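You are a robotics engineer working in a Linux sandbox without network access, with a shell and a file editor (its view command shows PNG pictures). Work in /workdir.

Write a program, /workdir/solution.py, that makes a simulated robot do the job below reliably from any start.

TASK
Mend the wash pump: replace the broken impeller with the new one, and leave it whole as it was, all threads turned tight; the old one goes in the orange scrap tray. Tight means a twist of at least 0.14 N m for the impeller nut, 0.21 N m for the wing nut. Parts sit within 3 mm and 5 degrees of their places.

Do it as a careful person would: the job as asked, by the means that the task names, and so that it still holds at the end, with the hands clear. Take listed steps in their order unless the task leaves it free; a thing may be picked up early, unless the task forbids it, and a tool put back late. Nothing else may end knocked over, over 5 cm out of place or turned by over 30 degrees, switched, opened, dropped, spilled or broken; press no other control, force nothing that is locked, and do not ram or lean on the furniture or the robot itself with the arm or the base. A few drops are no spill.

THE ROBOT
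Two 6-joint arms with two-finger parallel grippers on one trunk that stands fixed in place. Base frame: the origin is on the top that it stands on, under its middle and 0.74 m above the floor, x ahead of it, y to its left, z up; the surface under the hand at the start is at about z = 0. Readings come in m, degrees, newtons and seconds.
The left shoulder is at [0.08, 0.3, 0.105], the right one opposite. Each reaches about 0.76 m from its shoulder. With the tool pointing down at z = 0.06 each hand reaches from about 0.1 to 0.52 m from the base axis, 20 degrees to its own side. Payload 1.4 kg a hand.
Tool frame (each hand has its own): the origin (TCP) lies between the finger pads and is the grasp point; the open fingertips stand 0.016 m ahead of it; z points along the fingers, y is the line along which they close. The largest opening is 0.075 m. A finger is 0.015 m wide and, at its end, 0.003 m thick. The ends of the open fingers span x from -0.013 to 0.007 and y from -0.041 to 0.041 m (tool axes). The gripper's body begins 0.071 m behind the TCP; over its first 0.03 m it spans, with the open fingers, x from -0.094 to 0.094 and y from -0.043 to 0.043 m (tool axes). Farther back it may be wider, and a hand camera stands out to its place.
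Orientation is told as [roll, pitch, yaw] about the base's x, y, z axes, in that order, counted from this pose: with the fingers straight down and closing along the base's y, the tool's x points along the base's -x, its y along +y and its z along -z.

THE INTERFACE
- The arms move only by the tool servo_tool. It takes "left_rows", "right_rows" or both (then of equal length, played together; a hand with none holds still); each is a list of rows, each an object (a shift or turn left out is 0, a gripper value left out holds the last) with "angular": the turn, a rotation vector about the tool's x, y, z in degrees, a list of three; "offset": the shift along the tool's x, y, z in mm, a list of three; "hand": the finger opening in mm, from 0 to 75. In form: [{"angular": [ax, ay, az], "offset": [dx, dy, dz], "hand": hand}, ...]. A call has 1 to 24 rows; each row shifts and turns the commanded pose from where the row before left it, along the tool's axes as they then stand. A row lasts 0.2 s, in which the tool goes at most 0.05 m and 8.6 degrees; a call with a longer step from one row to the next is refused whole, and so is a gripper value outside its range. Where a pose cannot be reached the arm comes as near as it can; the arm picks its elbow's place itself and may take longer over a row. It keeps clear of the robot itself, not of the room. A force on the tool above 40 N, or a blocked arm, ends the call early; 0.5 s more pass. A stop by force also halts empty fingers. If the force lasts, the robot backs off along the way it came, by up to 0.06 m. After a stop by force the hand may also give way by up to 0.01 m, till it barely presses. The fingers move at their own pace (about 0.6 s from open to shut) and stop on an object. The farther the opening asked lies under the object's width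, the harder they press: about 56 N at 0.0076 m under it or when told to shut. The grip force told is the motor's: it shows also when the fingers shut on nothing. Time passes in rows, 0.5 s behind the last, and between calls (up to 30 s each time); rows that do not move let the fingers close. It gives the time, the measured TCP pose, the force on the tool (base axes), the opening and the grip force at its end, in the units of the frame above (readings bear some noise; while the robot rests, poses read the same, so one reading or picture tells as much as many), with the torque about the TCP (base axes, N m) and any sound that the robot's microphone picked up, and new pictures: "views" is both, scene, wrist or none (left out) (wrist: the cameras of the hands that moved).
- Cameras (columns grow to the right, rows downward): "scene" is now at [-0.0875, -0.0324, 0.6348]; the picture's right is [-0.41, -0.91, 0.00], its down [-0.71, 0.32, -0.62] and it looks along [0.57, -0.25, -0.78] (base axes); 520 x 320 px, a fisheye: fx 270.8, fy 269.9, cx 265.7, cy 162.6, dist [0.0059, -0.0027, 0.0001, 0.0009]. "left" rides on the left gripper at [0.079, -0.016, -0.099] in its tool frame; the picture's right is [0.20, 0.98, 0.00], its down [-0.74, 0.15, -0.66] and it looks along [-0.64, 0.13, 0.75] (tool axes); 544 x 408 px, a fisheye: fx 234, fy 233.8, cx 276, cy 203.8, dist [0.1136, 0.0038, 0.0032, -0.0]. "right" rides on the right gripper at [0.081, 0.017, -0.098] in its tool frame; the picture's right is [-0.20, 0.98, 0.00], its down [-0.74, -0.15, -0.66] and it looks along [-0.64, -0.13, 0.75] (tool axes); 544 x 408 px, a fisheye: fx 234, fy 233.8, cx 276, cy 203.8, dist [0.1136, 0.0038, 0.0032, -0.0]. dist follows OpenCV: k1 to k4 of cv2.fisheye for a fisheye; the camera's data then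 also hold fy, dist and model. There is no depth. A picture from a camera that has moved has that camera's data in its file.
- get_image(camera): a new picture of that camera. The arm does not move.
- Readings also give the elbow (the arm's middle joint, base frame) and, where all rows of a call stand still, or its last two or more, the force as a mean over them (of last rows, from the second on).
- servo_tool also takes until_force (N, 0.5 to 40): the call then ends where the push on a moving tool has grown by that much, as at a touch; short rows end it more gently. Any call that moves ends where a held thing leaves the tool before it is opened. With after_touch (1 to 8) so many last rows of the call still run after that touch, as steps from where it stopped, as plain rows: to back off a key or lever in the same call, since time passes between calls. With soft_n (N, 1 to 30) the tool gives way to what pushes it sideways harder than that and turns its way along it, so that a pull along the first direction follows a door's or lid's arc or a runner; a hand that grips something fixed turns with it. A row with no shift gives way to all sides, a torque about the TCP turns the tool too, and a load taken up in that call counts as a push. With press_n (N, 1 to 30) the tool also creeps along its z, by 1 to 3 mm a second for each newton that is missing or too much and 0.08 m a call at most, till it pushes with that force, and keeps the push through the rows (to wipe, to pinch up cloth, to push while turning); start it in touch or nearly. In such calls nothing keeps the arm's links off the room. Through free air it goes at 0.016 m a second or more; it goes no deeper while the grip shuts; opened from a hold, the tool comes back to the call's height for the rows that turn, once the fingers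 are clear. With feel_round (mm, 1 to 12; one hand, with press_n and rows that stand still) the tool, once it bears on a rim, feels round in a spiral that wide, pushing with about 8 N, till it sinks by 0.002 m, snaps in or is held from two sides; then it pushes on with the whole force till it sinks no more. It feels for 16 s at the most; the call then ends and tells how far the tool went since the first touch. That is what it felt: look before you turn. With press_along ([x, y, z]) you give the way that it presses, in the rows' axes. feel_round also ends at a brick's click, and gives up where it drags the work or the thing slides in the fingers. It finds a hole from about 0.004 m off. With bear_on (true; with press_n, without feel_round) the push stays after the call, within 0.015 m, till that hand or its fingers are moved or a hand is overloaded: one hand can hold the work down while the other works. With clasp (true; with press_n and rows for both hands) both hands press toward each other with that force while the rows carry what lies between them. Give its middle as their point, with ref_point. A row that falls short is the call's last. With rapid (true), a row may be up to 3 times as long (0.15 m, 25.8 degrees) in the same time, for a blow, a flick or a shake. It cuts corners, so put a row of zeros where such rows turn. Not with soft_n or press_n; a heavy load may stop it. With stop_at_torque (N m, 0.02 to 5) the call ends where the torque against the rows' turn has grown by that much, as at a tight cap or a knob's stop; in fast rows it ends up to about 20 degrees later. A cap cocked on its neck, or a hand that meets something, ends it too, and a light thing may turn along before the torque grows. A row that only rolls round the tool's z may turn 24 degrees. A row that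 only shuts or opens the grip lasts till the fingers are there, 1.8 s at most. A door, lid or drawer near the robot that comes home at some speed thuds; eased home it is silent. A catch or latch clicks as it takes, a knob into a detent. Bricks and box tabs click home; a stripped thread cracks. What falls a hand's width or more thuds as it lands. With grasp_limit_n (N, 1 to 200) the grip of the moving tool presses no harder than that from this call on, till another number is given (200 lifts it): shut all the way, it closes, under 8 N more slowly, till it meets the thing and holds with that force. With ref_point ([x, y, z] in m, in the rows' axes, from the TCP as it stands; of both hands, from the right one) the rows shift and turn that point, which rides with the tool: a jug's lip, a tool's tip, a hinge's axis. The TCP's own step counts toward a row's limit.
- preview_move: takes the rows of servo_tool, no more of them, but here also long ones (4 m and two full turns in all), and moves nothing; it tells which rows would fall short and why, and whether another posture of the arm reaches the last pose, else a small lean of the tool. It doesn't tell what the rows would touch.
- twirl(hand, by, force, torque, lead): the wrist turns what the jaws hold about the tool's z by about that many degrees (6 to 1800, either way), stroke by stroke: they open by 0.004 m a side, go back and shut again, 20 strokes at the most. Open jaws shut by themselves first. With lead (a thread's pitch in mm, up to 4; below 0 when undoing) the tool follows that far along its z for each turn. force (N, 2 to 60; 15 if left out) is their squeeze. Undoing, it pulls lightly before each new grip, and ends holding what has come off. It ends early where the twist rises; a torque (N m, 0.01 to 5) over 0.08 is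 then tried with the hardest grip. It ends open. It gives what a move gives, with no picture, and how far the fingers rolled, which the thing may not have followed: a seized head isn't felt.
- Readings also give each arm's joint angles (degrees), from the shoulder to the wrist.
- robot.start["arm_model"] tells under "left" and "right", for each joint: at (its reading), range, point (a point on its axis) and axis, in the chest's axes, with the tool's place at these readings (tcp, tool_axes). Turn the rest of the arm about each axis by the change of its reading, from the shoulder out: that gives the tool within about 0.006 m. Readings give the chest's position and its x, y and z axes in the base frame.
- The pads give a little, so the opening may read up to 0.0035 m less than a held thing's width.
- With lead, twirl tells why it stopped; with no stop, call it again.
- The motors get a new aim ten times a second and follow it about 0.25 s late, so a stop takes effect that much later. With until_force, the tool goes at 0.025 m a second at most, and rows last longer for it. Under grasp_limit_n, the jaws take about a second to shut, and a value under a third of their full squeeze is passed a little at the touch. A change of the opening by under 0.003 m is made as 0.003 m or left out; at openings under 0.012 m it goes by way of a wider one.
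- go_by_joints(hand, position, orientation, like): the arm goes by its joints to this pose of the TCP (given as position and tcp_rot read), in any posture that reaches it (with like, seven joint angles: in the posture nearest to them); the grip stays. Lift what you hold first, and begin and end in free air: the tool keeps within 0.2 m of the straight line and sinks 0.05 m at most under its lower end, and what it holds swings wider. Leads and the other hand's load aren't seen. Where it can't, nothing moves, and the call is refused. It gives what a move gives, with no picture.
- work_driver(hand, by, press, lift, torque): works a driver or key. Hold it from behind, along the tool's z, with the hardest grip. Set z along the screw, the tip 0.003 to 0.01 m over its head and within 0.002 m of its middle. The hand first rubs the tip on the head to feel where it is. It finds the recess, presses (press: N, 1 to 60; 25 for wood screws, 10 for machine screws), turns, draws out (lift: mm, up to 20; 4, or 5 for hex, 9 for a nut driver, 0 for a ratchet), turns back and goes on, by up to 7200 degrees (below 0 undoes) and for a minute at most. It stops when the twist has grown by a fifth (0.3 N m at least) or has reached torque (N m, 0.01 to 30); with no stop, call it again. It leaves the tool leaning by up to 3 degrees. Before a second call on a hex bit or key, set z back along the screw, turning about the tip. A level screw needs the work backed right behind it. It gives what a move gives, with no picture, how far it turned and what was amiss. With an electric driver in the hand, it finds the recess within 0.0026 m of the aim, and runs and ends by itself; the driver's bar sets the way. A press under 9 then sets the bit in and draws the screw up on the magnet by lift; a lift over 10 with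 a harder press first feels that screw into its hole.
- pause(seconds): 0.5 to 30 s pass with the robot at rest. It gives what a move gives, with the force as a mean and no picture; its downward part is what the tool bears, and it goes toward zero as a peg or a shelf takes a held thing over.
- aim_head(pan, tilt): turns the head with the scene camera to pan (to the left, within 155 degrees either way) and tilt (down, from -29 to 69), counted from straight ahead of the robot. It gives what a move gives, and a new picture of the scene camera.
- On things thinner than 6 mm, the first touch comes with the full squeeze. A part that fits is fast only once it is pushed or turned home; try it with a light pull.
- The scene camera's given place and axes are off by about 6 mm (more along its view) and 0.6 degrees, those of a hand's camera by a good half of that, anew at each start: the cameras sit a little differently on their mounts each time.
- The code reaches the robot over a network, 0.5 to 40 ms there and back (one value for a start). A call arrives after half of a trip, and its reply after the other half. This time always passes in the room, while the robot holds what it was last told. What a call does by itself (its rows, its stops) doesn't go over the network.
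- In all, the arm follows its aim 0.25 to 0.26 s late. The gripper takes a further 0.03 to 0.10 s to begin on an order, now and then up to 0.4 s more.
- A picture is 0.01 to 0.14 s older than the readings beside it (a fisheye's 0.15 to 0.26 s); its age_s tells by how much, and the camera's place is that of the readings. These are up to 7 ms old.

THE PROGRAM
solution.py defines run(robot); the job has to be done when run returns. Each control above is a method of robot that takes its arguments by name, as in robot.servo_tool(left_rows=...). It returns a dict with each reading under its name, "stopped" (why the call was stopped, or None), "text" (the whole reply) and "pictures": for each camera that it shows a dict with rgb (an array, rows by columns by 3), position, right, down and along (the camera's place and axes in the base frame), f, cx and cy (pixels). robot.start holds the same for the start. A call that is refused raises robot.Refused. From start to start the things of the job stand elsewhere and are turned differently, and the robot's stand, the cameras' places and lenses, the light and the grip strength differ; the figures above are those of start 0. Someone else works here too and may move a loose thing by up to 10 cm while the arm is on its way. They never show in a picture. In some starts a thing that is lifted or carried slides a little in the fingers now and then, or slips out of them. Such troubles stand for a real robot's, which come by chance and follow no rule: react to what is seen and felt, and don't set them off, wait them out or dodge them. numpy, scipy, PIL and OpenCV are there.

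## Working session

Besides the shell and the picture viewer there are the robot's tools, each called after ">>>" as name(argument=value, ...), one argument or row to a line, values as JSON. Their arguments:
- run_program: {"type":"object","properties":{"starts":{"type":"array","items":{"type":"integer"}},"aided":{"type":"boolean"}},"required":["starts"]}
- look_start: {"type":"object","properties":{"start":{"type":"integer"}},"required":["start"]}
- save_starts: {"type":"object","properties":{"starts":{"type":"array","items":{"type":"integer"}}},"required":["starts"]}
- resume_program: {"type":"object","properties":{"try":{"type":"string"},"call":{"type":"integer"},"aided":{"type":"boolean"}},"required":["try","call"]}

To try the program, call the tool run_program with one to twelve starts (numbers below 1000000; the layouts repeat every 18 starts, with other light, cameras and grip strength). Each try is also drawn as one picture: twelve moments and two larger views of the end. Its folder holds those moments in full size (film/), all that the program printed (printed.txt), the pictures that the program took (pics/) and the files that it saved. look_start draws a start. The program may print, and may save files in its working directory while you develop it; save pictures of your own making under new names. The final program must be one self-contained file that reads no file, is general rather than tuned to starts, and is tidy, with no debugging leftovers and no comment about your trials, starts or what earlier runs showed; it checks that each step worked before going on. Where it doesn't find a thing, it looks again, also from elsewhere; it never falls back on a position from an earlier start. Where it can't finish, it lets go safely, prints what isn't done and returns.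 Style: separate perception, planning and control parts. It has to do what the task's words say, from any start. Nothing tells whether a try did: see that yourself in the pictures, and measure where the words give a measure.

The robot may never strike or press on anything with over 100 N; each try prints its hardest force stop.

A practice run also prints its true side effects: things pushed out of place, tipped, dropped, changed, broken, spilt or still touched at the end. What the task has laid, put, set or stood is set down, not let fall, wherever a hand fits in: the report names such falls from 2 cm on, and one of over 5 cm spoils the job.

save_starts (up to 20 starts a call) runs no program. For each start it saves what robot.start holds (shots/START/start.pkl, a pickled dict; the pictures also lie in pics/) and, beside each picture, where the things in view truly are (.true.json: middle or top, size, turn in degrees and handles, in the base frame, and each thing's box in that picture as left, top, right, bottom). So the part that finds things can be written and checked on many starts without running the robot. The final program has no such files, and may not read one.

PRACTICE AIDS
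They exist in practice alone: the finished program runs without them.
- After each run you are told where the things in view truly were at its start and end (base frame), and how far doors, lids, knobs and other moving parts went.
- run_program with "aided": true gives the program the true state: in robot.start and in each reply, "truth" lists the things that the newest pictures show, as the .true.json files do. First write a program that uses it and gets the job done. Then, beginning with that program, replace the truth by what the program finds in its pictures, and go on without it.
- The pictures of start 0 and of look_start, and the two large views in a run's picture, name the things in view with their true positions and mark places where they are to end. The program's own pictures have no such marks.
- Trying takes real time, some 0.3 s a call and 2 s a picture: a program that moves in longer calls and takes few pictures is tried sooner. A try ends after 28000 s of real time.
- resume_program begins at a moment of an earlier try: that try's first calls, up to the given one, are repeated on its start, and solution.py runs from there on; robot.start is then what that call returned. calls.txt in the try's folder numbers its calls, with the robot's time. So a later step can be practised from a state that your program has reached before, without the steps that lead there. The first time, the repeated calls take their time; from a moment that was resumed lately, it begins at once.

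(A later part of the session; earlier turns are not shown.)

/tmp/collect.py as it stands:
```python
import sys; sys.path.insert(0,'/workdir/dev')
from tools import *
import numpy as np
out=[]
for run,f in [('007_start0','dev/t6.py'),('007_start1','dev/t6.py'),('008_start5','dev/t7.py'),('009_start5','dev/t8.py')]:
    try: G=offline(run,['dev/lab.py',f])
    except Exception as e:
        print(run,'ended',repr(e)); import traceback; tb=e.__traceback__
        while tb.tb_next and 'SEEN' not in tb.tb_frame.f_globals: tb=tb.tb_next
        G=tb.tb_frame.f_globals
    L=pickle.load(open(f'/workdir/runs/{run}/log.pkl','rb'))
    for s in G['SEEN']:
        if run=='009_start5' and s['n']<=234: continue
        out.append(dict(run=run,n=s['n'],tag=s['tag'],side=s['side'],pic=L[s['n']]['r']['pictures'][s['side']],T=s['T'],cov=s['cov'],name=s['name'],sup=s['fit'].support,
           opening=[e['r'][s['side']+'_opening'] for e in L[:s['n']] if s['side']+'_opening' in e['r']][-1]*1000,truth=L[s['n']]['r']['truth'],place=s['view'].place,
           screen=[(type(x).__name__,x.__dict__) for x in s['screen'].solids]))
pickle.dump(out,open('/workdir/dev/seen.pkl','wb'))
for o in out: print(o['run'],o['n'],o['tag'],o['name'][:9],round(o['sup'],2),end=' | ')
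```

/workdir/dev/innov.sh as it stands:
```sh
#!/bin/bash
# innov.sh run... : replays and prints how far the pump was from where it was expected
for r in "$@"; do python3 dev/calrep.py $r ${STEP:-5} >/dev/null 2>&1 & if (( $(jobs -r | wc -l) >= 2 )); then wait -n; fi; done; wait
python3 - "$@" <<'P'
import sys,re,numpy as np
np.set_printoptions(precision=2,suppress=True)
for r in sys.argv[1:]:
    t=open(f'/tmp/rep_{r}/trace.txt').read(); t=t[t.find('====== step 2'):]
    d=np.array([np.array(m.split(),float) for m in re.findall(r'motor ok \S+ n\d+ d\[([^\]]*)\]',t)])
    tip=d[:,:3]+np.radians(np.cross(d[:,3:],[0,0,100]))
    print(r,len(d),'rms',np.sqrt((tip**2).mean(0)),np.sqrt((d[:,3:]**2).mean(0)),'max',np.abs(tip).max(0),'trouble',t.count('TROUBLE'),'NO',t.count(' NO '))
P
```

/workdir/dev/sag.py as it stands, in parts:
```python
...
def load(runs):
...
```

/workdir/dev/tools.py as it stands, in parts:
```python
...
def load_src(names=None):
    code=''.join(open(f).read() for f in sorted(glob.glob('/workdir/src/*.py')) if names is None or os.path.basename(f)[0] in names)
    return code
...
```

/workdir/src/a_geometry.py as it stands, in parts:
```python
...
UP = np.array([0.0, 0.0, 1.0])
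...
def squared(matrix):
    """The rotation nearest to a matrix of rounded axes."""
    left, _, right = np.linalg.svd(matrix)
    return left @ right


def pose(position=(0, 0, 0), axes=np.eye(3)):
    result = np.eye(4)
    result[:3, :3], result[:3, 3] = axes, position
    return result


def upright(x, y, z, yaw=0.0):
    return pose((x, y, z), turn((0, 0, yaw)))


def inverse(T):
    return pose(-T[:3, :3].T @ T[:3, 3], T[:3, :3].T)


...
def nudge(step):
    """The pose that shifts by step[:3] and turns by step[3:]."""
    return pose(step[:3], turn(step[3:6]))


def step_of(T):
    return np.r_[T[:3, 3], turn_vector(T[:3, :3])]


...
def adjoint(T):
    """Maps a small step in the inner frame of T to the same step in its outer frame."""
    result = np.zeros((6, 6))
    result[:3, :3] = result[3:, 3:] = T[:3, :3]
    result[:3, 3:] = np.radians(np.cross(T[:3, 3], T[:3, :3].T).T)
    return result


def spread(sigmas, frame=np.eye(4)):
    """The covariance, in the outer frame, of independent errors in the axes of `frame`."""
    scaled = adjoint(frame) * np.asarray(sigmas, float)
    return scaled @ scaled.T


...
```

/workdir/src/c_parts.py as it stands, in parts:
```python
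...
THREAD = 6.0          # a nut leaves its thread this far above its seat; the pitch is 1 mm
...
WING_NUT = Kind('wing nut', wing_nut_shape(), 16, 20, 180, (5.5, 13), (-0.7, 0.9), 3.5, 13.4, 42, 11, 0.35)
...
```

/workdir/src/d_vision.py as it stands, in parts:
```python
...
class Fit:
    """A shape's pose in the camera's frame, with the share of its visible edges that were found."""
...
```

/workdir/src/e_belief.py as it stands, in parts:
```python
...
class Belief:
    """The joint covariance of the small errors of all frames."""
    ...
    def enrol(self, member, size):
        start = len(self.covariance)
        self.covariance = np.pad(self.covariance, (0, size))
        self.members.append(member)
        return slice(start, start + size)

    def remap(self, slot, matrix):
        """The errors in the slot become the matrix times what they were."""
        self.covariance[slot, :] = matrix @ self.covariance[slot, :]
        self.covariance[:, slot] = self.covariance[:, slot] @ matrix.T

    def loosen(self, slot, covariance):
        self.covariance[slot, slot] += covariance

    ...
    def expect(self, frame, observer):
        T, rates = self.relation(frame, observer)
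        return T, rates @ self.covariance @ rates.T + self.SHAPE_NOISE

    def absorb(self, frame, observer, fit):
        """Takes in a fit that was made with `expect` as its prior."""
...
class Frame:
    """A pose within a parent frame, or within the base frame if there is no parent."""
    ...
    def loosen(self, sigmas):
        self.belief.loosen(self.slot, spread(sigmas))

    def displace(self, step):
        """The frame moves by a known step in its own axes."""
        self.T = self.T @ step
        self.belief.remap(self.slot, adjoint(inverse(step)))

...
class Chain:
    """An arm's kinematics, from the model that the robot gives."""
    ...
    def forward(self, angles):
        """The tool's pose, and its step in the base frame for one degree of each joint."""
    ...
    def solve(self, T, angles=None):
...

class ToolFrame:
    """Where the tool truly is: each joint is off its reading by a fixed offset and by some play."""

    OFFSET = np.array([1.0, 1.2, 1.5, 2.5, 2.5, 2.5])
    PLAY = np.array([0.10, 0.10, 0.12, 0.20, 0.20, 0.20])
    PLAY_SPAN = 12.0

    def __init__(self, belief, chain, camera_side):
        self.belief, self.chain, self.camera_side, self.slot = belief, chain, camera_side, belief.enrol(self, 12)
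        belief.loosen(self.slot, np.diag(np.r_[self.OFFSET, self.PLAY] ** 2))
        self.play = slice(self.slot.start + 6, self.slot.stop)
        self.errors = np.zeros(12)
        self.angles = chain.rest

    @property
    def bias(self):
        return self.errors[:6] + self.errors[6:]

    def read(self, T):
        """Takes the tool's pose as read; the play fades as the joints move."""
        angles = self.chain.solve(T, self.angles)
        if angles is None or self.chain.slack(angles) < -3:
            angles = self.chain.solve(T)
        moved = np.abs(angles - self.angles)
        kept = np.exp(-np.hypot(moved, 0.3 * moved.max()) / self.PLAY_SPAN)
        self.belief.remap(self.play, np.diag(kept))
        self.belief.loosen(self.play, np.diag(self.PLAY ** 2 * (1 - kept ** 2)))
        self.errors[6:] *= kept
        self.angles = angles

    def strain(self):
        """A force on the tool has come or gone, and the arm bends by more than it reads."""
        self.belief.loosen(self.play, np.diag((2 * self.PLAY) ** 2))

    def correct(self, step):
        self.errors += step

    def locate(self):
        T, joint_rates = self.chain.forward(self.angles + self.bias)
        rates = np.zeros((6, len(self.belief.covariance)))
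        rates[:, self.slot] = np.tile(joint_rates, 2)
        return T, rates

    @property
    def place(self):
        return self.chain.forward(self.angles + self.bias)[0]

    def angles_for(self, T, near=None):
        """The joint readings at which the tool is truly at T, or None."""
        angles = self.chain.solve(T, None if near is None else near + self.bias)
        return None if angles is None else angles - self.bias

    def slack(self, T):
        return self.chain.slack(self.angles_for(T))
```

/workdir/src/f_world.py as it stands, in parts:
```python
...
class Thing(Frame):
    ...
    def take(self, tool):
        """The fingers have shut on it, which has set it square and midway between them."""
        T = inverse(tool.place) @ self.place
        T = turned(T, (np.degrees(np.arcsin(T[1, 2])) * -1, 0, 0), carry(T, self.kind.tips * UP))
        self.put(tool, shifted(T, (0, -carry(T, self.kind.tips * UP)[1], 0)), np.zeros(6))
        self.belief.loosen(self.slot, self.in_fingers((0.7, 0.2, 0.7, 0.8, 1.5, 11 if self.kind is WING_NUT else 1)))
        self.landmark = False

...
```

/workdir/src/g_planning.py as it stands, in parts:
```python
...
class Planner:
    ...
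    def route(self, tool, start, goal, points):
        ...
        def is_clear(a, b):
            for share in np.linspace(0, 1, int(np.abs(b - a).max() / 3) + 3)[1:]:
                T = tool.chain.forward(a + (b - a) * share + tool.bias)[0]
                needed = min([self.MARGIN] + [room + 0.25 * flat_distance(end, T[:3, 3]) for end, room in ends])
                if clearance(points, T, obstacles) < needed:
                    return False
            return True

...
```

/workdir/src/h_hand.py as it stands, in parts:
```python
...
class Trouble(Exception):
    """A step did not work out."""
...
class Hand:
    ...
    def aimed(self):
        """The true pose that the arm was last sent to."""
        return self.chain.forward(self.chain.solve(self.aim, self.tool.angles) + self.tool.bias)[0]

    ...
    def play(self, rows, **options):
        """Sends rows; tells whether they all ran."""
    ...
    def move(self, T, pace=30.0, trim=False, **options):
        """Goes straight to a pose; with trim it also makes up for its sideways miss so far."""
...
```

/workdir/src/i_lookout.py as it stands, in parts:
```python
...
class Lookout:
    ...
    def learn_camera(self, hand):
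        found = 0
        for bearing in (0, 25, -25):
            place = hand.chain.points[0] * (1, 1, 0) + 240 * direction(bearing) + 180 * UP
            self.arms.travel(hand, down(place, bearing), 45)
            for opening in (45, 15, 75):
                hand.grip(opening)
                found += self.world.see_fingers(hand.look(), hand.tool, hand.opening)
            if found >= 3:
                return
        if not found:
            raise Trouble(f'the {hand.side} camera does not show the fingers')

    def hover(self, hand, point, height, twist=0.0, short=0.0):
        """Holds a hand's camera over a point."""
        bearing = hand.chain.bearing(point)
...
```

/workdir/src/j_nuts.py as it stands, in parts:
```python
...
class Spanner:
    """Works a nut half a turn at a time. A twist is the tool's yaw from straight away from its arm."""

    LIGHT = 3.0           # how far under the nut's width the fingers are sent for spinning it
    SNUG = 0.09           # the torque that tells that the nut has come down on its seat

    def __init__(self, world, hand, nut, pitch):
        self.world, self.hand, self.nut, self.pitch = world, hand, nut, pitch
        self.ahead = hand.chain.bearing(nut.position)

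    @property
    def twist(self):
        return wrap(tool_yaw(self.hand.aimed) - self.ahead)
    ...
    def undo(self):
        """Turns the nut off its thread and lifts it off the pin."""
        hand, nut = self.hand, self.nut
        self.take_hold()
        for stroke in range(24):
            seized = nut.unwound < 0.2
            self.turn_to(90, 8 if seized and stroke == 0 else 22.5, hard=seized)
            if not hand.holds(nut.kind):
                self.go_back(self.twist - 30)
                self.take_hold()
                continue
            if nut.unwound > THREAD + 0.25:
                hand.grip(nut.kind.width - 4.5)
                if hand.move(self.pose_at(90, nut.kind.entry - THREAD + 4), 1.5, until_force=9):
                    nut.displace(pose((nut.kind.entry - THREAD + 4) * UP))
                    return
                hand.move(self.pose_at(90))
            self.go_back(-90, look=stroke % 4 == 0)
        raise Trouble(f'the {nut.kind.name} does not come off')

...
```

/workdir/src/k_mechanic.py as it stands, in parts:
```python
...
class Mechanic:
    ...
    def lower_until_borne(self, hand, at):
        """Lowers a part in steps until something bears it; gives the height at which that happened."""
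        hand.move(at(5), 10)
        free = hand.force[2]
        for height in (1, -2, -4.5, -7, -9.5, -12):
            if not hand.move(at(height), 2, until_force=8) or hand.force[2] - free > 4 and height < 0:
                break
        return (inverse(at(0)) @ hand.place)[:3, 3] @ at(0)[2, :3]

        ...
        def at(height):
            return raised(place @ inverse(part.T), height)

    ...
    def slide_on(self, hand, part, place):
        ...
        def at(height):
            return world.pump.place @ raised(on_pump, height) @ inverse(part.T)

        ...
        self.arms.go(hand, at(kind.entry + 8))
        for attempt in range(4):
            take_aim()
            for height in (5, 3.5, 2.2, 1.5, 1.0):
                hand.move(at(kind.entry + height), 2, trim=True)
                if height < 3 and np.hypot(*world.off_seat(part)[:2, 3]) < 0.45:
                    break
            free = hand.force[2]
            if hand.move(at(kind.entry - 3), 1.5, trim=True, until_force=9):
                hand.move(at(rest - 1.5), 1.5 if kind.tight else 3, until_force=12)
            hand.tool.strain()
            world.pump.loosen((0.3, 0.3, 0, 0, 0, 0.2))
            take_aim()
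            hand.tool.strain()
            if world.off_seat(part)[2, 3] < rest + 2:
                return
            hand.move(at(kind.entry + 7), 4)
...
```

```bash
cd /workdir; python3 - <<'E'
import re
p='src/e_belief.py'; s=open(p).read()
i=s.index('class ToolFrame:')
s=s[:i]+'''class ToolFrame:
    """Where the tool truly is: the arm's base is off its place, and each joint off its reading, with some play."""

    STAND = np.array([3.5, 3.5, 4.5, 0.6, 0.6, 0.1])
    OFFSET = np.array([0.7, 0.8, 0.8, 2.5, 2.5, 2.5])
    PLAY = np.array([0.05, 0.05, 0.06, 0.10, 0.10, 0.10])
    PLAY_SPAN = 12.0

    def __init__(self, belief, chain, camera_side):
        self.belief, self.chain, self.camera_side, self.slot = belief, chain, camera_side, belief.enrol(self, 18)
        self.play = slice(self.slot.stop - 6, self.slot.stop)
        self.stand, self.errors, self.angles = np.eye(4), np.zeros(12), chain.rest
        at_rest = adjoint(pose(chain.tool[:3, 3]))
        link = np.diag(np.r_[self.STAND, self.OFFSET, self.PLAY])
        link[:3, 6:12] = -np.linalg.solve(at_rest, chain.forward(chain.rest)[1])[:3] * self.OFFSET
        link[:6] = np.hstack([at_rest @ link[:6, :6], link[:6, 6:]])
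        belief.loosen(self.slot, link @ link.T)

    @property
    def bias(self):
        return self.errors[:6] + self.errors[6:]

    def read(self, T):
        """Takes the tool's pose as read; the play fades as the joints move."""
        angles = self.chain.solve(T, self.angles)
        if angles is None or self.chain.slack(angles) < -3:
            angles = self.chain.solve(T)
        moved = np.abs(angles - self.angles)
        kept = np.exp(-np.hypot(moved, 0.3 * moved.max()) / self.PLAY_SPAN)
        self.belief.remap(self.play, np.diag(kept))
        self.belief.loosen(self.play, np.diag(self.PLAY ** 2 * (1 - kept ** 2)))
        self.errors[6:] *= kept
        self.angles = angles

    def strain(self):
        """A force on the tool has come or gone, and the arm bends by more than it reads."""
        self.belief.loosen(self.play, np.diag((4 * self.PLAY) ** 2))

    def correct(self, step):
        self.stand = self.stand @ nudge(step[:6])
        self.errors += step[6:]

    def locate(self):
        T, joint_rates = self.chain.forward(self.angles + self.bias)
        rates = np.zeros((6, len(self.belief.covariance)))
        rates[:, self.slot] = adjoint(self.stand) @ np.hstack([np.eye(6), joint_rates, joint_rates])
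        return self.stand @ T, rates

    def place_at(self, angles):
        """Where the tool truly is at some joint readings."""
        return self.stand @ self.chain.forward(angles + self.bias)[0]

    @property
    def place(self):
        return self.place_at(self.angles)

    def angles_for(self, T, near=None):
        """The joint readings at which the tool is truly at T, or None."""
        angles = self.chain.solve(inverse(self.stand) @ T, None if near is None else near + self.bias)
        return None if angles is None else angles - self.bias

    def slack(self, T):
        return self.chain.slack(self.angles_for(T))


'''
open(p,'w').write(s)
p='src/g_planning.py'; s=open(p).read()
s=s.replace("T = tool.chain.forward(a + (b - a) * share + tool.bias)[0]","T = tool.place_at(a + (b - a) * share)")
open(p,'w').write(s)
p='src/h_hand.py'; s=open(p).read()
s=s.replace("return self.chain.forward(self.chain.solve(self.aim, self.tool.angles) + self.tool.bias)[0]","return self.tool.place_at(self.chain.solve(self.aim, self.tool.angles))")
open(p,'w').write(s)
p='src/i_lookout.py'; s=open(p).read()
s=s.replace("""            if found >= 3:
                return
        if not found:
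            raise Trouble(f'the {hand.side} camera does not show the fingers')
""","""            if found >= 3:
                break
        if not found:
            raise Trouble(f'the {hand.side} camera does not show the fingers')
        about_fingertips = spread((0.1, 0.1, 0.1, 0.5, 0.5, 0.5), inverse(hand.camera.T))
        self.world.belief.loosen(hand.camera.slot, about_fingertips)
""")
open(p,'w').write(s)
E
grep -n "bias" src/*.py dev/fake.py dev/spy.py | grep -v e_belief; time dev/innov.sh 011_start{5,1,0,6}
```

```text
011_start5 11 rms [0.97 0.7  0.39] [0.07 0.12 0.07] max [2.15 1.3  0.9 ] trouble 2 NO 2
011_start1 2 rms [0.86 0.85 0.76] [0.16 0.   0.07] max [1.2  1.15 0.9 ] trouble 1 NO 0
011_start0 20 rms [0.41 0.52 0.39] [0.08 0.1  0.1 ] max [0.73 1.13 0.9 ] trouble 4 NO 3Traceback (most recent call last):
  File "<stdin>", line 6, in <module>
IndexError: too many indices for array: array is 1-dimensional, but 2 were indexed

real	0m54.500s
user	1m39.799s
sys	0m1.056s
```

```bash
cd /workdir; rm dev/innov.sh; cat > dev/innov.py <<'E'
"""runs the filter over the free fits of dev/collect.py; prints how far the pump was from where it was expected"""
import os; os.environ['OMP_NUM_THREADS']='1'
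import sys; sys.path.insert(0,'/workdir/dev'); from tools import *
exec(load_src()); np.set_printoptions(precision=2,suppress=True,linewidth=200)
for r in sys.argv[1:]:
    d=pickle.load(open(f'/workdir/dev/fits_{r}.pkl','rb')); st=d['start']; b=Belief()
    chest=pose(np.array(st['chest position'])*1000,squared(np.array(st['chest axes'],float).T))
    tool={s:ToolFrame(b,Chain(st['arm_model'][s],chest),1 if s=='right' else -1) for s in ('left','right')}
    cam={}
    for s in tool:
        cam[s]=Frame(b,tool[s],[f for f in d['fits'] if f['side']==s][0]['mount'],(.3,.3,.5,.1,.1,.1))
        b.loosen(cam[s].slot,spread((0.1,0.1,0.1,0.5,0.5,0.5),inverse(cam[s].T)))
    t=d['fits'][0]['truth']; pump=Frame(b,None,upright(t['centre'][0]*1000+3,t['centre'][1]*1000-3,8,t['yaw']+90),(8,8,.4,.15,.15,3)); out=[]; chi=[]
    for f in d['fits']:
        tool[f['side']].read(f['reading']); pump.loosen((.15,.15,0,0,0,.1)); T,C=b.expect(pump,cam[f['side']]); e=step_of(inverse(T)@f['T'])
        chi.append(e@np.linalg.solve(C+np.linalg.inv(f['info']+1e-4*np.eye(6)),e))
        b.absorb(pump,cam[f['side']],Fit(T@nudge(np.linalg.solve(f['info']+np.linalg.inv(C),f['info']@e)),1,1,f['info']))
        out.append(np.r_[e[:3]+np.radians(np.cross(e[3:],[0,0,100])),e[3:]])
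    o=np.array(out)[10:]
    print(r,len(o),'rms',np.sqrt((o**2).mean(0)),'max',np.abs(o).max(0)[:3],'chi',np.mean(chi[10:]).round(1),'abs',pump.position-[t['centre'][0]*1000,t['centre'][1]*1000,8])
    if os.environ.get('V'): print(np.c_[np.array(out),chi])
E
python3 dev/innov.py 011_start{5,1,0,6}
```

```text
011_start5 20 rms [0.62 0.45 0.33 0.1  0.16 0.14] max [1.96 1.24 0.92] chi 3.4 abs [0.99 1.08 0.01]
011_start1 21 rms [0.63 0.63 0.39 0.18 0.1  0.17] max [1.82 1.67 0.78] chi 4.5 abs [ 0.51 -0.63 -0.01]
011_start0 22 rms [0.31 0.48 0.31 0.12 0.13 0.13] max [0.79 1.07 0.86] chi 3.2 abs [ 0.34  0.78 -0.  ]
011_start6 21 rms [0.52 0.46 0.38 0.11 0.11 0.16] max [1.45 0.89 1.13] chi 3.2 abs [0.22 0.44 0.  ]
```

```bash
cd /workdir; python3 - <<'E'
p='src/f_world.py'; s=open(p).read()
s=s.replace("0.8, 1.5, 11 if self.kind is WING_NUT else 1)","0.8, 1.5, 5 if self.kind is WING_NUT else 1)")
open(p,'w').write(s)
p='src/j_nuts.py'; s=open(p).read()
s=s.replace("""    SNUG = 0.09  ""","""    LAG = 20.0            # how far a wing nut turns in the fingers before its wings bear on them
    SNUG = 0.09  """)
s=s.replace("""                    nut.displace(pose((nut.kind.entry - THREAD + 4) * UP))
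""","""                    nut.displace(upright(0, 0, nut.kind.entry - THREAD + 4, -self.LAG if nut.kind.period else 0))
""")
open(p,'w').write(s)
p='src/k_mechanic.py'; s=open(p).read()
s=s.replace("""            free = hand.force[2]
            if hand.move(at(kind.entry - 3)""","""            if hand.move(at(kind.entry - 3)""")
open(p,'w').write(s)
E
./mk.sh dev/spy.py; cat dev/fakeall.sh; cat dev/fake.py; for n in 0 6; do HALT=1 python3 dev/fake.py $n 2>&1 | tail -3; done
```

```text
2120 solution.py
#!/bin/bash
cd /workdir
f(){ for n in "$@"; do echo "== $n $(HALT=1 python3 dev/fake.py $n 2>&1 | cut -c1-110 | uniq | tail -4 | tr '\n' '|')"; done; }
(f 0 1 3 4 5 6 12 14 15 > /tmp/fa.txt & f 2 7 8 9 10 11 13 16 17 > /tmp/fb.txt; wait); cat /tmp/fa.txt /tmp/fb.txt
"""A kinematic stand-in for the robot, to catch slips of the pen before a real try. usage: fake.py layout"""
import os; os.environ['OMP_NUM_THREADS']='1'; os.environ['OPENBLAS_NUM_THREADS']='1'
import pickle,json,sys,numpy as np
sys.path.insert(0,'/workdir/dev'); from tools import load_src
N=int(sys.argv[1]); REAL=len(sys.argv)>2
exec(load_src())
TRUTH={}
for f in ('scene','right','left'):
    for t in json.load(open(f'/workdir/shots/{N}/pics/000_{f}.true.json'))['things']: TRUTH.setdefault(t['name'],t)
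LAY=pickle.load(open('/workdir/dev/layouts.pkl','rb'))[N]
def fake_search(w,view,thing,centre,reach,floor=BOARD):
    key={'motor':'pump','scrap tray':'tray','new impeller':'new'}[thing.kind.name]
    x,y,yaw=LAY[key]; thing.put(None,upright(x,y,BOARD,yaw),np.ones(6)*.5); thing.lost=False; return True
def fake_map(w,view,within=None):
    c=w.cells; ok=(abs(c[:,0]-270)<143)&(abs(c[:,1]-LAY['pump'][1])<408)
    w.bare[:]=ok
real_see=World.see
def fake_see(w,view,thing):
    if REAL: real_see(w,view,thing)
    return True
World.search=fake_search; World.map_board=fake_map; World.see=fake_see; _sf=World.see_fingers; World.see_fingers=lambda *a:(_sf(*a),True)[1]
if not REAL: World.turn_scores=lambda w,v,t:np.eye(36)[(N*7+int(t.seat[1,3]))%36]
NUT=[None]
_init=Spanner.__init__
def init(s,*a): _init(s,*a); NUT[0]=s
Spanner.__init__=init
exec(open('/workdir/dev/spy.py').read())
class Fake:
    class Refused(Exception): pass
    def __init__(s,n):
        s.start=pickle.load(open(f'/workdir/shots/{n}/start.pkl','rb'))
        s.r={k:v for k,v in s.start.items() if k!='pictures'}; s.T={}; s.M={}; s.t=0; s.w={}
        for h in ('left','right'):
            s.T[h]=pose(np.array(s.r[h+'_position'])*1000,Rotation.from_euler('xyz',s.r[h+'_tcp_rot'],degrees=True).as_matrix()@TOOL_DOWN); s.M[h]=inverse(s.T[h])@camera_pose(s.start['pictures'][h])
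    def reply(s):
        for h,T in s.T.items(): s.r[h+'_position']=T[:3,3]/1000; s.r[h+'_tcp_rot']=Rotation.from_matrix(T[:3,:3]@TOOL_DOWN).as_euler('xyz',degrees=True)
        s.r['t']=s.t; s.r['text']=''; return dict(s.r)
    def servo_tool(s,**kw):
        s.r['stopped']=None
        for h in s.T:
            rows=kw.get(h+'_rows',[]); assert len(rows)<=24; k=3 if kw.get('rapid') else 1
            rolled=0
            for r in rows:
                o,a=r.get('offset',[0,0,0]),r.get('angular',[0,0,0]); assert np.linalg.norm(o)<=50*k and np.linalg.norm(a)<=8.6*k,r
                assert all(type(x) is float for x in list(o)+list(a)) or not ('offset' in r),r
                s.T[h]=s.T[h]@nudge(np.r_[o,a]); s.t+=.2; rolled+=a[2]
                if 'hand' in r:
                    assert 0<=r['hand']<=75; tip=carry(s.T[h],(0,0,14))
                    near=[t for t in JOB.world.things if t.kind.width and not t.lost and np.linalg.norm(carry(t.place,t.kind.tips*UP)-tip)<9]
                    near=min(near,key=lambda t:np.linalg.norm(carry(t.place,t.kind.tips*UP)-tip)).kind.width if near else 0
                    s.r[h+'_opening']=max(r['hand'],near)/1000; s.r[h+'_grasp_force']=np.clip(7.4*(near-r['hand']),0,53); s.t+=.4
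                if 'stop_at_torque' in kw and NUT[0].nut.unwound-rolled/360<0.1: s.r['stopped']='torque'; break
            if rows:
                sp=NUT[0]; tz=0
                if sp and s.r[h+'_grasp_force']>5 and flat_distance(sp.nut.position,s.T[h][:3,3])<10: tz=max(0,(0.2-(sp.nut.unwound-rolled/360)))*1.5 if sp.nut.unwound>0.05 else 0.1-sp.nut.unwound*8
                s.r[h+'_wrist_torque']=[0,0,tz]
        s.t+=.5; return s.reply()
    def get_image(s,camera):
        p=dict(s.start['pictures'][camera]); p['rgb']=np.full_like(p['rgb'],90)
        if camera in s.T:
            C=s.T[camera]@s.M[camera]; p.update(position=C[:3,3]/1000,right=C[:3,0],down=C[:3,1],along=C[:3,2])
        return dict(stopped=None,text='',pictures={camera:p})
    def aim_head(s,pan,tilt): return dict(s.reply(),pictures=s.get_image('scene')['pictures'])
os.makedirs(f'/tmp/fake{N}',exist_ok=True); os.chdir(f'/tmp/fake{N}')
Spy.snap=lambda s,tag: None if tag!='step' else thaw(freeze(JOB),s)
_route=Planner.route
def route(p,tool,start,goal,points):
    r=_route(p,tool,start,goal,points)
    if r is None:
        pickle.dump((freeze(JOB),start,goal,points,tool.camera_side),open('/tmp/noroute.pkl','wb'))
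        print('noroute',start[:3,3],goal[:3,3],tool_yaw(start),tool_yaw(goal))
        if os.environ.get('HALT'): raise SystemExit
    return r
Planner.route=route
run(Fake(N))
The pump is mended.
t 1148 calls 638 cpu 21
The pump is mended.
t 1178 calls 641 cpu 22
```

>>> run_program(
  starts=[18,19,23,24,33,30],
  aided=true,
)

```text
start 18: the program ran to its end; ended at 1038 s after 656 calls; force stops 0; side effects: none; picture: runs/012_start18/film.png
truly, at the start (base frame, m): new impeller middle [0.222, -0.261, 0.015], turned 57.0 degrees; guide ring middle [0.26, -0.1, 0.091], turned -90.0 degrees; pump housing middle [0.253, -0.1, 0.104], turned -90.0 degrees; wing nut middle [0.32, -0.1, 0.12], turned -90.0 degrees; wing nut middle [0.226, -0.051, 0.12], turned -90.0 degrees; wing nut middle [0.226, -0.149, 0.12], turned -90.0 degrees; scrap top [0.229, -0.386, 0.012], turned 171.0 degrees; orange scrap tray middle [0.229, -0.386, 0.019], turned 171.0 degrees; wash pump motor middle [0.26, -0.1, 0.065], turned -90.0 degrees; pump leaflet middle [0.602, -0.124, 0.133], turned -90.0 degrees; green parts board middle [0.27, -0.1, 0.004], turned -90.0 degrees; teal t-shirt middle [0.311, -0.667, 0.032], its own corners (two of the hem, then the upper outer ends) [[0.315, -0.746, 0.001], [0.307, -0.674, 0.001], [0.409, -0.618, 0.001], [0.234, -0.722, 0.001]], the middle of its top edge [0.333, -0.583, 0.005], 21% lying open
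truly, at the end (base frame, m): new impeller middle [0.246, -0.083, 0.085], turned 78.0 degrees; guide ring middle [0.316, 0.141, 0.025], turned -58.0 degrees; pump housing middle [0.223, 0.063, 0.038], turned -90.0 degrees; impeller nut middle [0.308, -0.265, 0.016], turned -150.0 degrees; wing nut middle [0.362, -0.252, 0.018], turned -11.0 degrees; wing nut middle [0.362, -0.312, 0.018], turned -25.0 degrees; wing nut middle [0.362, -0.373, 0.018], turned -35.0 degrees; broken impeller middle [0.228, -0.386, 0.019], turned -41.0 degrees; scrap top [0.229, -0.386, 0.012], turned 171.0 degrees; orange scrap tray middle [0.229, -0.386, 0.019], turned 171.0 degrees; teal t-shirt middle [0.311, -0.667, 0.032], its own corners (two of the hem, then the upper outer ends) [[0.315, -0.746, 0.001], [0.307, -0.674, 0.001], [0.409, -0.618, 0.001], [0.234, -0.722, 0.001]], the middle of its top edge [0.333, -0.583, 0.005], 21% lying open
Trying to put the old impeller in the tray: the old impeller is not where it was.
Trying to fit the impeller nut: the impeller nut does not go on.
Trying to fit the impeller nut: the impeller nut does not go on.
Also, the impeller nut has slipped out of the fingers.
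Trying to fit the impeller nut: the impeller nut does not go on.
Trying to fit the impeller nut: the impeller nut does not go on.
Trying to fit the impeller nut: the impeller nut does not go on.
Trying to fit the impeller nut: the impeller nut does not go on.
Not done: fit the impeller nut; fit the guide ring; fit the housing; fit the wing nut; fit the wing nut; fit the wing nut; take the hands away.
t 1038 calls 656 cpu 75

start 19: the program ran to its end; ended at 1685 s after 1002 calls; force stops 0; side effects: none; picture: runs/012_start19/film.png
truly, at the start (base frame, m): new impeller middle [0.136, -0.203, 0.015], turned -54.0 degrees; guide ring middle [0.26, 0.0, 0.091], turned -90.0 degrees; pump housing middle [0.253, 0.0, 0.104], turned -90.0 degrees; wing nut middle [0.32, 0.0, 0.12], turned -90.0 degrees; wing nut middle [0.226, 0.049, 0.12], turned -90.0 degrees; wing nut middle [0.226, -0.049, 0.12], turned -90.0 degrees; scrap top [0.25, -0.31, 0.012], turned -90.0 degrees; orange scrap tray middle [0.25, -0.31, 0.019], turned -90.0 degrees; teal t-shirt middle [0.311, -0.567, 0.032], its own corners (two of the hem, then the upper outer ends) [[0.315, -0.646, 0.001], [0.307, -0.574, 0.001], [0.409, -0.518, 0.001], [0.234, -0.622, 0.001]], the middle of its top edge [0.333, -0.483, 0.005], 21% lying open; wash pump motor middle [0.26, 0.0, 0.065], turned -90.0 degrees; green parts board middle [0.27, 0.0, 0.004], turned -90.0 degrees; pump leaflet middle [0.595, 0.0, 0.133], turned -90.0 degrees
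truly, at the end (base frame, m): new impeller middle [0.261, -0.001, 0.085], turned 93.0 degrees; guide ring middle [0.297, -0.119, 0.025], turned -42.0 degrees; pump housing middle [0.236, 0.173, 0.038], turned -90.0 degrees; impeller nut middle [0.38, -0.268, 0.016], turned 147.0 degrees; wing nut middle [0.365, 0.153, 0.018], turned -45.0 degrees; broken impeller middle [0.252, -0.308, 0.019], turned -105.0 degrees; scrap top [0.25, -0.31, 0.012], turned -90.0 degrees; teal t-shirt middle [0.311, -0.567, 0.032], its own corners (two of the hem, then the upper outer ends) [[0.315, -0.646, 0.001], [0.307, -0.574, 0.001], [0.409, -0.518, 0.001], [0.234, -0.622, 0.001]], the middle of its top edge [0.333, -0.483, 0.005], 21% lying open; orange scrap tray middle [0.25, -0.31, 0.019], turned -90.0 degrees
Trying to fit the impeller nut: the impeller nut does not go on.
Trying to fit the impeller nut: the impeller nut does not go on.
Trying to fit the impeller nut: the impeller nut does not go on.
Trying to fit the impeller nut: the impeller nut has not found its thread.
Trying to fit the impeller nut: the impeller nut has not found its thread.
Trying to fit the impeller nut: the impeller nut does not go on.
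Not done: fit the impeller nut; fit the guide ring; fit the housing; fit the wing nut; fit the wing nut; fit the wing nut; take the hands away.
t 1686 calls 1002 cpu 84

start 23: the program ran to its end; ended at 2296 s after 1340 calls; force stops 0; side effects: none; picture: runs/012_start23/film.png
truly, at the start (base frame, m): new impeller middle [0.254, -0.142, 0.015], turned -99.0 degrees; pump housing middle [0.253, 0.05, 0.104], turned -90.0 degrees; wing nut middle [0.32, 0.05, 0.12], turned -90.0 degrees; wing nut middle [0.226, 0.099, 0.12], turned -90.0 degrees; wing nut middle [0.226, 0.001, 0.12], turned -90.0 degrees; scrap top [0.25, -0.26, 0.012], turned -90.0 degrees; orange scrap tray middle [0.25, -0.26, 0.019], turned -90.0 degrees; teal t-shirt middle [0.311, -0.517, 0.032], its own corners (two of the hem, then the upper outer ends) [[0.315, -0.596, 0.001], [0.307, -0.524, 0.001], [0.409, -0.468, 0.001], [0.234, -0.572, 0.001]], the middle of its top edge [0.333, -0.433, 0.005], 21% lying open; wash pump motor middle [0.26, 0.05, 0.065], turned -90.0 degrees; green parts board middle [0.27, 0.05, 0.004], turned -90.0 degrees; pump leaflet middle [0.595, 0.05, 0.133], turned -90.0 degrees
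truly, at the end (base frame, m): new impeller middle [0.259, 0.05, 0.085], turned -136.0 degrees; guide ring middle [0.257, 0.335, 0.025], turned -43.0 degrees; pump housing middle [0.251, 0.217, 0.038], turned -90.0 degrees; impeller nut middle [0.259, 0.05, 0.099], turned 93.0 degrees; wing nut middle [0.377, 0.187, 0.018], turned -41.0 degrees; wing nut middle [0.363, 0.262, 0.018], turned -30.0 degrees; wing nut middle [0.364, -0.13, 0.018], turned 9.0 degrees; broken impeller middle [0.251, -0.261, 0.019], turned -79.0 degrees; scrap top [0.249, -0.26, 0.012], turned -90.0 degrees; teal t-shirt middle [0.311, -0.517, 0.032], its own corners (two of the hem, then the upper outer ends) [[0.315, -0.596, 0.001], [0.307, -0.524, 0.001], [0.409, -0.468, 0.001], [0.234, -0.572, 0.001]], the middle of its top edge [0.333, -0.433, 0.005], 21% lying open; orange scrap tray middle [0.249, -0.26, 0.019], turned -90.0 degrees
Trying to fit the impeller nut: the impeller nut has not found its thread.
Trying to fit the impeller nut: the impeller nut has not found its thread.
Trying to fit the impeller nut: the impeller nut has not found its thread.
Trying to fit the impeller nut: the impeller nut has not found its thread.
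Trying to fit the impeller nut: the impeller nut has not found its thread.
Trying to fit the impeller nut: the impeller nut has not found its thread.
Not done: fit the impeller nut; fit the guide ring; fit the housing; fit the wing nut; fit the wing nut; fit the wing nut; take the hands away.
t 2296 calls 1340 cpu 80

start 24: the program ran to its end; ended at 1848 s after 1089 calls; force stops 0; side effects: none; picture: runs/012_start24/film.png
truly, at the start (base frame, m): new impeller middle [0.103, -0.129, 0.011], turned -145.0 degrees; guide ring middle [0.26, 0.0, 0.091], turned -90.0 degrees; pump housing middle [0.253, 0.0, 0.104], turned -90.0 degrees; wing nut middle [0.32, 0.0, 0.12], turned -90.0 degrees; wing nut middle [0.226, 0.049, 0.12], turned -90.0 degrees; wing nut middle [0.226, -0.049, 0.12], turned -90.0 degrees; scrap top [0.246, -0.258, 0.012], turned -8.0 degrees; orange scrap tray middle [0.246, -0.258, 0.019], turned -8.0 degrees; teal t-shirt middle [0.311, -0.567, 0.032], its own corners (two of the hem, then the upper outer ends) [[0.315, -0.646, 0.001], [0.307, -0.574, 0.001], [0.409, -0.518, 0.001], [0.234, -0.622, 0.001]], the middle of its top edge [0.333, -0.483, 0.005], 21% lying open; wash pump motor middle [0.26, 0.0, 0.065], turned -90.0 degrees; green parts board middle [0.27, 0.0, 0.004], turned -90.0 degrees; pump leaflet middle [0.595, 0.0, 0.133], turned -90.0 degrees
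truly, at the end (base frame, m): new impeller middle [0.26, 0.0, 0.085], turned -149.0 degrees; guide ring middle [0.334, 0.248, 0.025], turned -75.0 degrees; pump housing middle [0.237, 0.173, 0.038], turned -89.0 degrees; impeller nut middle [0.26, 0.0, 0.099], turned -18.0 degrees; wing nut middle [0.363, -0.163, 0.018], turned 4.0 degrees; wing nut middle [0.368, 0.157, 0.018], turned -47.0 degrees; wing nut middle [0.364, -0.222, 0.018], turned -7.0 degrees; broken impeller middle [0.245, -0.255, 0.019], turned -119.0 degrees; scrap top [0.246, -0.258, 0.012], turned -9.0 degrees; teal t-shirt middle [0.311, -0.567, 0.032], its own corners (two of the hem, then the upper outer ends) [[0.315, -0.646, 0.001], [0.307, -0.574, 0.001], [0.409, -0.518, 0.001], [0.234, -0.622, 0.001]], the middle of its top edge [0.333, -0.483, 0.005], 21% lying open; orange scrap tray middle [0.246, -0.258, 0.019], turned -9.0 degrees
Trying to fit the impeller nut: the impeller nut does not go on.
Trying to fit the impeller nut: the impeller nut does not go on.
Trying to fit the impeller nut: the impeller nut has not found its thread.
Trying to fit the impeller nut: the impeller nut has not found its thread.
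Trying to fit the impeller nut: the impeller nut has not found its thread.
Trying to fit the impeller nut: the impeller nut has not found its thread.
Not done: fit the impeller nut; fit the guide ring; fit the housing; fit the wing nut; fit the wing nut; fit the wing nut; take the hands away.
t 1848 calls 1089 cpu 77

start 33: the program ran to its end; ended at 2327 s after 1375 calls; force stops 0; side effects: none; picture: runs/012_start33/film.png
truly, at the start (base frame, m): new impeller middle [0.138, -0.025, 0.015], turned 31.0 degrees; guide ring middle [0.26, 0.05, 0.091], turned -90.0 degrees; pump housing middle [0.253, 0.05, 0.104], turned -90.0 degrees; wing nut middle [0.32, 0.05, 0.12], turned -90.0 degrees; wing nut middle [0.226, 0.099, 0.12], turned -90.0 degrees; wing nut middle [0.226, 0.001, 0.12], turned -90.0 degrees; scrap top [0.206, -0.212, 0.012], turned -86.0 degrees; orange scrap tray middle [0.206, -0.212, 0.019], turned -86.0 degrees; teal t-shirt middle [0.311, -0.517, 0.032], its own corners (two of the hem, then the upper outer ends) [[0.315, -0.596, 0.001], [0.307, -0.524, 0.001], [0.409, -0.468, 0.001], [0.234, -0.572, 0.001]], the middle of its top edge [0.333, -0.433, 0.005], 21% lying open; wash pump motor middle [0.26, 0.05, 0.065], turned -90.0 degrees; green parts board middle [0.27, 0.05, 0.004], turned -90.0 degrees; pump leaflet middle [0.595, 0.043, 0.133], turned -87.0 degrees
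truly, at the end (base frame, m): new impeller middle [0.259, 0.05, 0.085], turned -6.0 degrees; guide ring middle [0.288, 0.32, 0.025], turned -48.0 degrees; pump housing middle [0.239, 0.217, 0.038], turned -90.0 degrees; impeller nut middle [0.259, 0.05, 0.099], turned 140.0 degrees; wing nut middle [0.363, 0.201, 0.018], turned -41.0 degrees; wing nut middle [0.363, 0.278, 0.018], turned -27.0 degrees; wing nut middle [0.364, -0.131, 0.018], turned 9.0 degrees; broken impeller middle [0.208, -0.213, 0.019], turned -90.0 degrees; scrap top [0.206, -0.212, 0.012], turned -86.0 degrees; teal t-shirt middle [0.311, -0.517, 0.032], its own corners (two of the hem, then the upper outer ends) [[0.315, -0.596, 0.001], [0.307, -0.524, 0.001], [0.409, -0.468, 0.001], [0.234, -0.572, 0.001]], the middle of its top edge [0.333, -0.433, 0.005], 21% lying open; orange scrap tray middle [0.206, -0.212, 0.019], turned -86.0 degrees
Trying to fit the impeller nut: the impeller nut has not found its thread.
Trying to fit the impeller nut: the impeller nut has not found its thread.
Trying to fit the impeller nut: the impeller nut has not found its thread.
Trying to fit the impeller nut: the impeller nut has not found its thread.
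Trying to fit the impeller nut: the impeller nut has not found its thread.
Trying to fit the impeller nut: the impeller nut has not found its thread.
Not done: fit the impeller nut; fit the guide ring; fit the housing; fit the wing nut; fit the wing nut; fit the wing nut; take the hands away.
t 2327 calls 1375 cpu 84

start 30: the program ran to its end; ended at 1368 s after 718 calls; force stops 0; side effects: none; picture: runs/012_start30/film.png
truly, at the start (base frame, m): new impeller middle [0.18, -0.237, 0.015], turned -119.0 degrees; guide ring middle [0.26, -0.1, 0.091], turned -90.0 degrees; pump housing middle [0.253, -0.1, 0.104], turned -90.0 degrees; wing nut middle [0.32, -0.1, 0.12], turned -90.0 degrees; wing nut middle [0.226, -0.051, 0.12], turned -90.0 degrees; wing nut middle [0.226, -0.149, 0.12], turned -90.0 degrees; scrap top [0.217, -0.398, 0.012], turned -97.0 degrees; orange scrap tray middle [0.217, -0.398, 0.019], turned -97.0 degrees; wash pump motor middle [0.26, -0.1, 0.065], turned -90.0 degrees; green parts board middle [0.27, -0.1, 0.004], turned -90.0 degrees; pump leaflet middle [0.595, -0.1, 0.133], turned -90.0 degrees; teal t-shirt middle [0.311, -0.667, 0.032], its own corners (two of the hem, then the upper outer ends) [[0.315, -0.746, 0.001], [0.307, -0.674, 0.001], [0.409, -0.618, 0.001], [0.234, -0.722, 0.001]], the middle of its top edge [0.333, -0.583, 0.005], 21% lying open
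truly, at the end (base frame, m): new impeller middle [0.256, -0.096, 0.085], turned -44.0 degrees; guide ring middle [0.349, 0.128, 0.025], turned -57.0 degrees; pump housing middle [0.226, 0.064, 0.038], turned -90.0 degrees; impeller nut middle [0.218, -0.104, 0.087], turned 50.0 degrees; wing nut middle [0.377, -0.252, 0.018], turned -12.0 degrees; wing nut middle [0.377, -0.311, 0.018], turned -22.0 degrees; wing nut middle [0.372, -0.373, 0.018], turned -33.0 degrees; broken impeller middle [0.215, -0.395, 0.019], turned 180.0 degrees; scrap top [0.217, -0.398, 0.012], turned -97.0 degrees; orange scrap tray middle [0.217, -0.398, 0.019], turned -97.0 degrees; teal t-shirt middle [0.311, -0.667, 0.032], its own corners (two of the hem, then the upper outer ends) [[0.315, -0.746, 0.001], [0.307, -0.674, 0.001], [0.409, -0.618, 0.001], [0.234, -0.722, 0.001]], the middle of its top edge [0.333, -0.583, 0.005], 21% lying open; wash pump motor middle [0.255, -0.096, 0.065], turned -94.0 degrees
Trying to fit the impeller nut: the impeller nut has not found its thread.
Trying to fit the impeller nut: the impeller nut has not found its thread.
Trying to fit the impeller nut: the fingers do not get hold of the impeller nut.
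Trying to fit the impeller nut: the impeller nut has not found its thread.
Trying to fit the impeller nut: the fingers do not get hold of the impeller nut.
Trying to fit the impeller nut: the impeller nut is not where it was.
Not done: fit the impeller nut; fit the guide ring; fit the housing; fit the wing nut; fit the wing nut; fit the wing nut; take the hands away.
t 1368 calls 718 cpu 70
```

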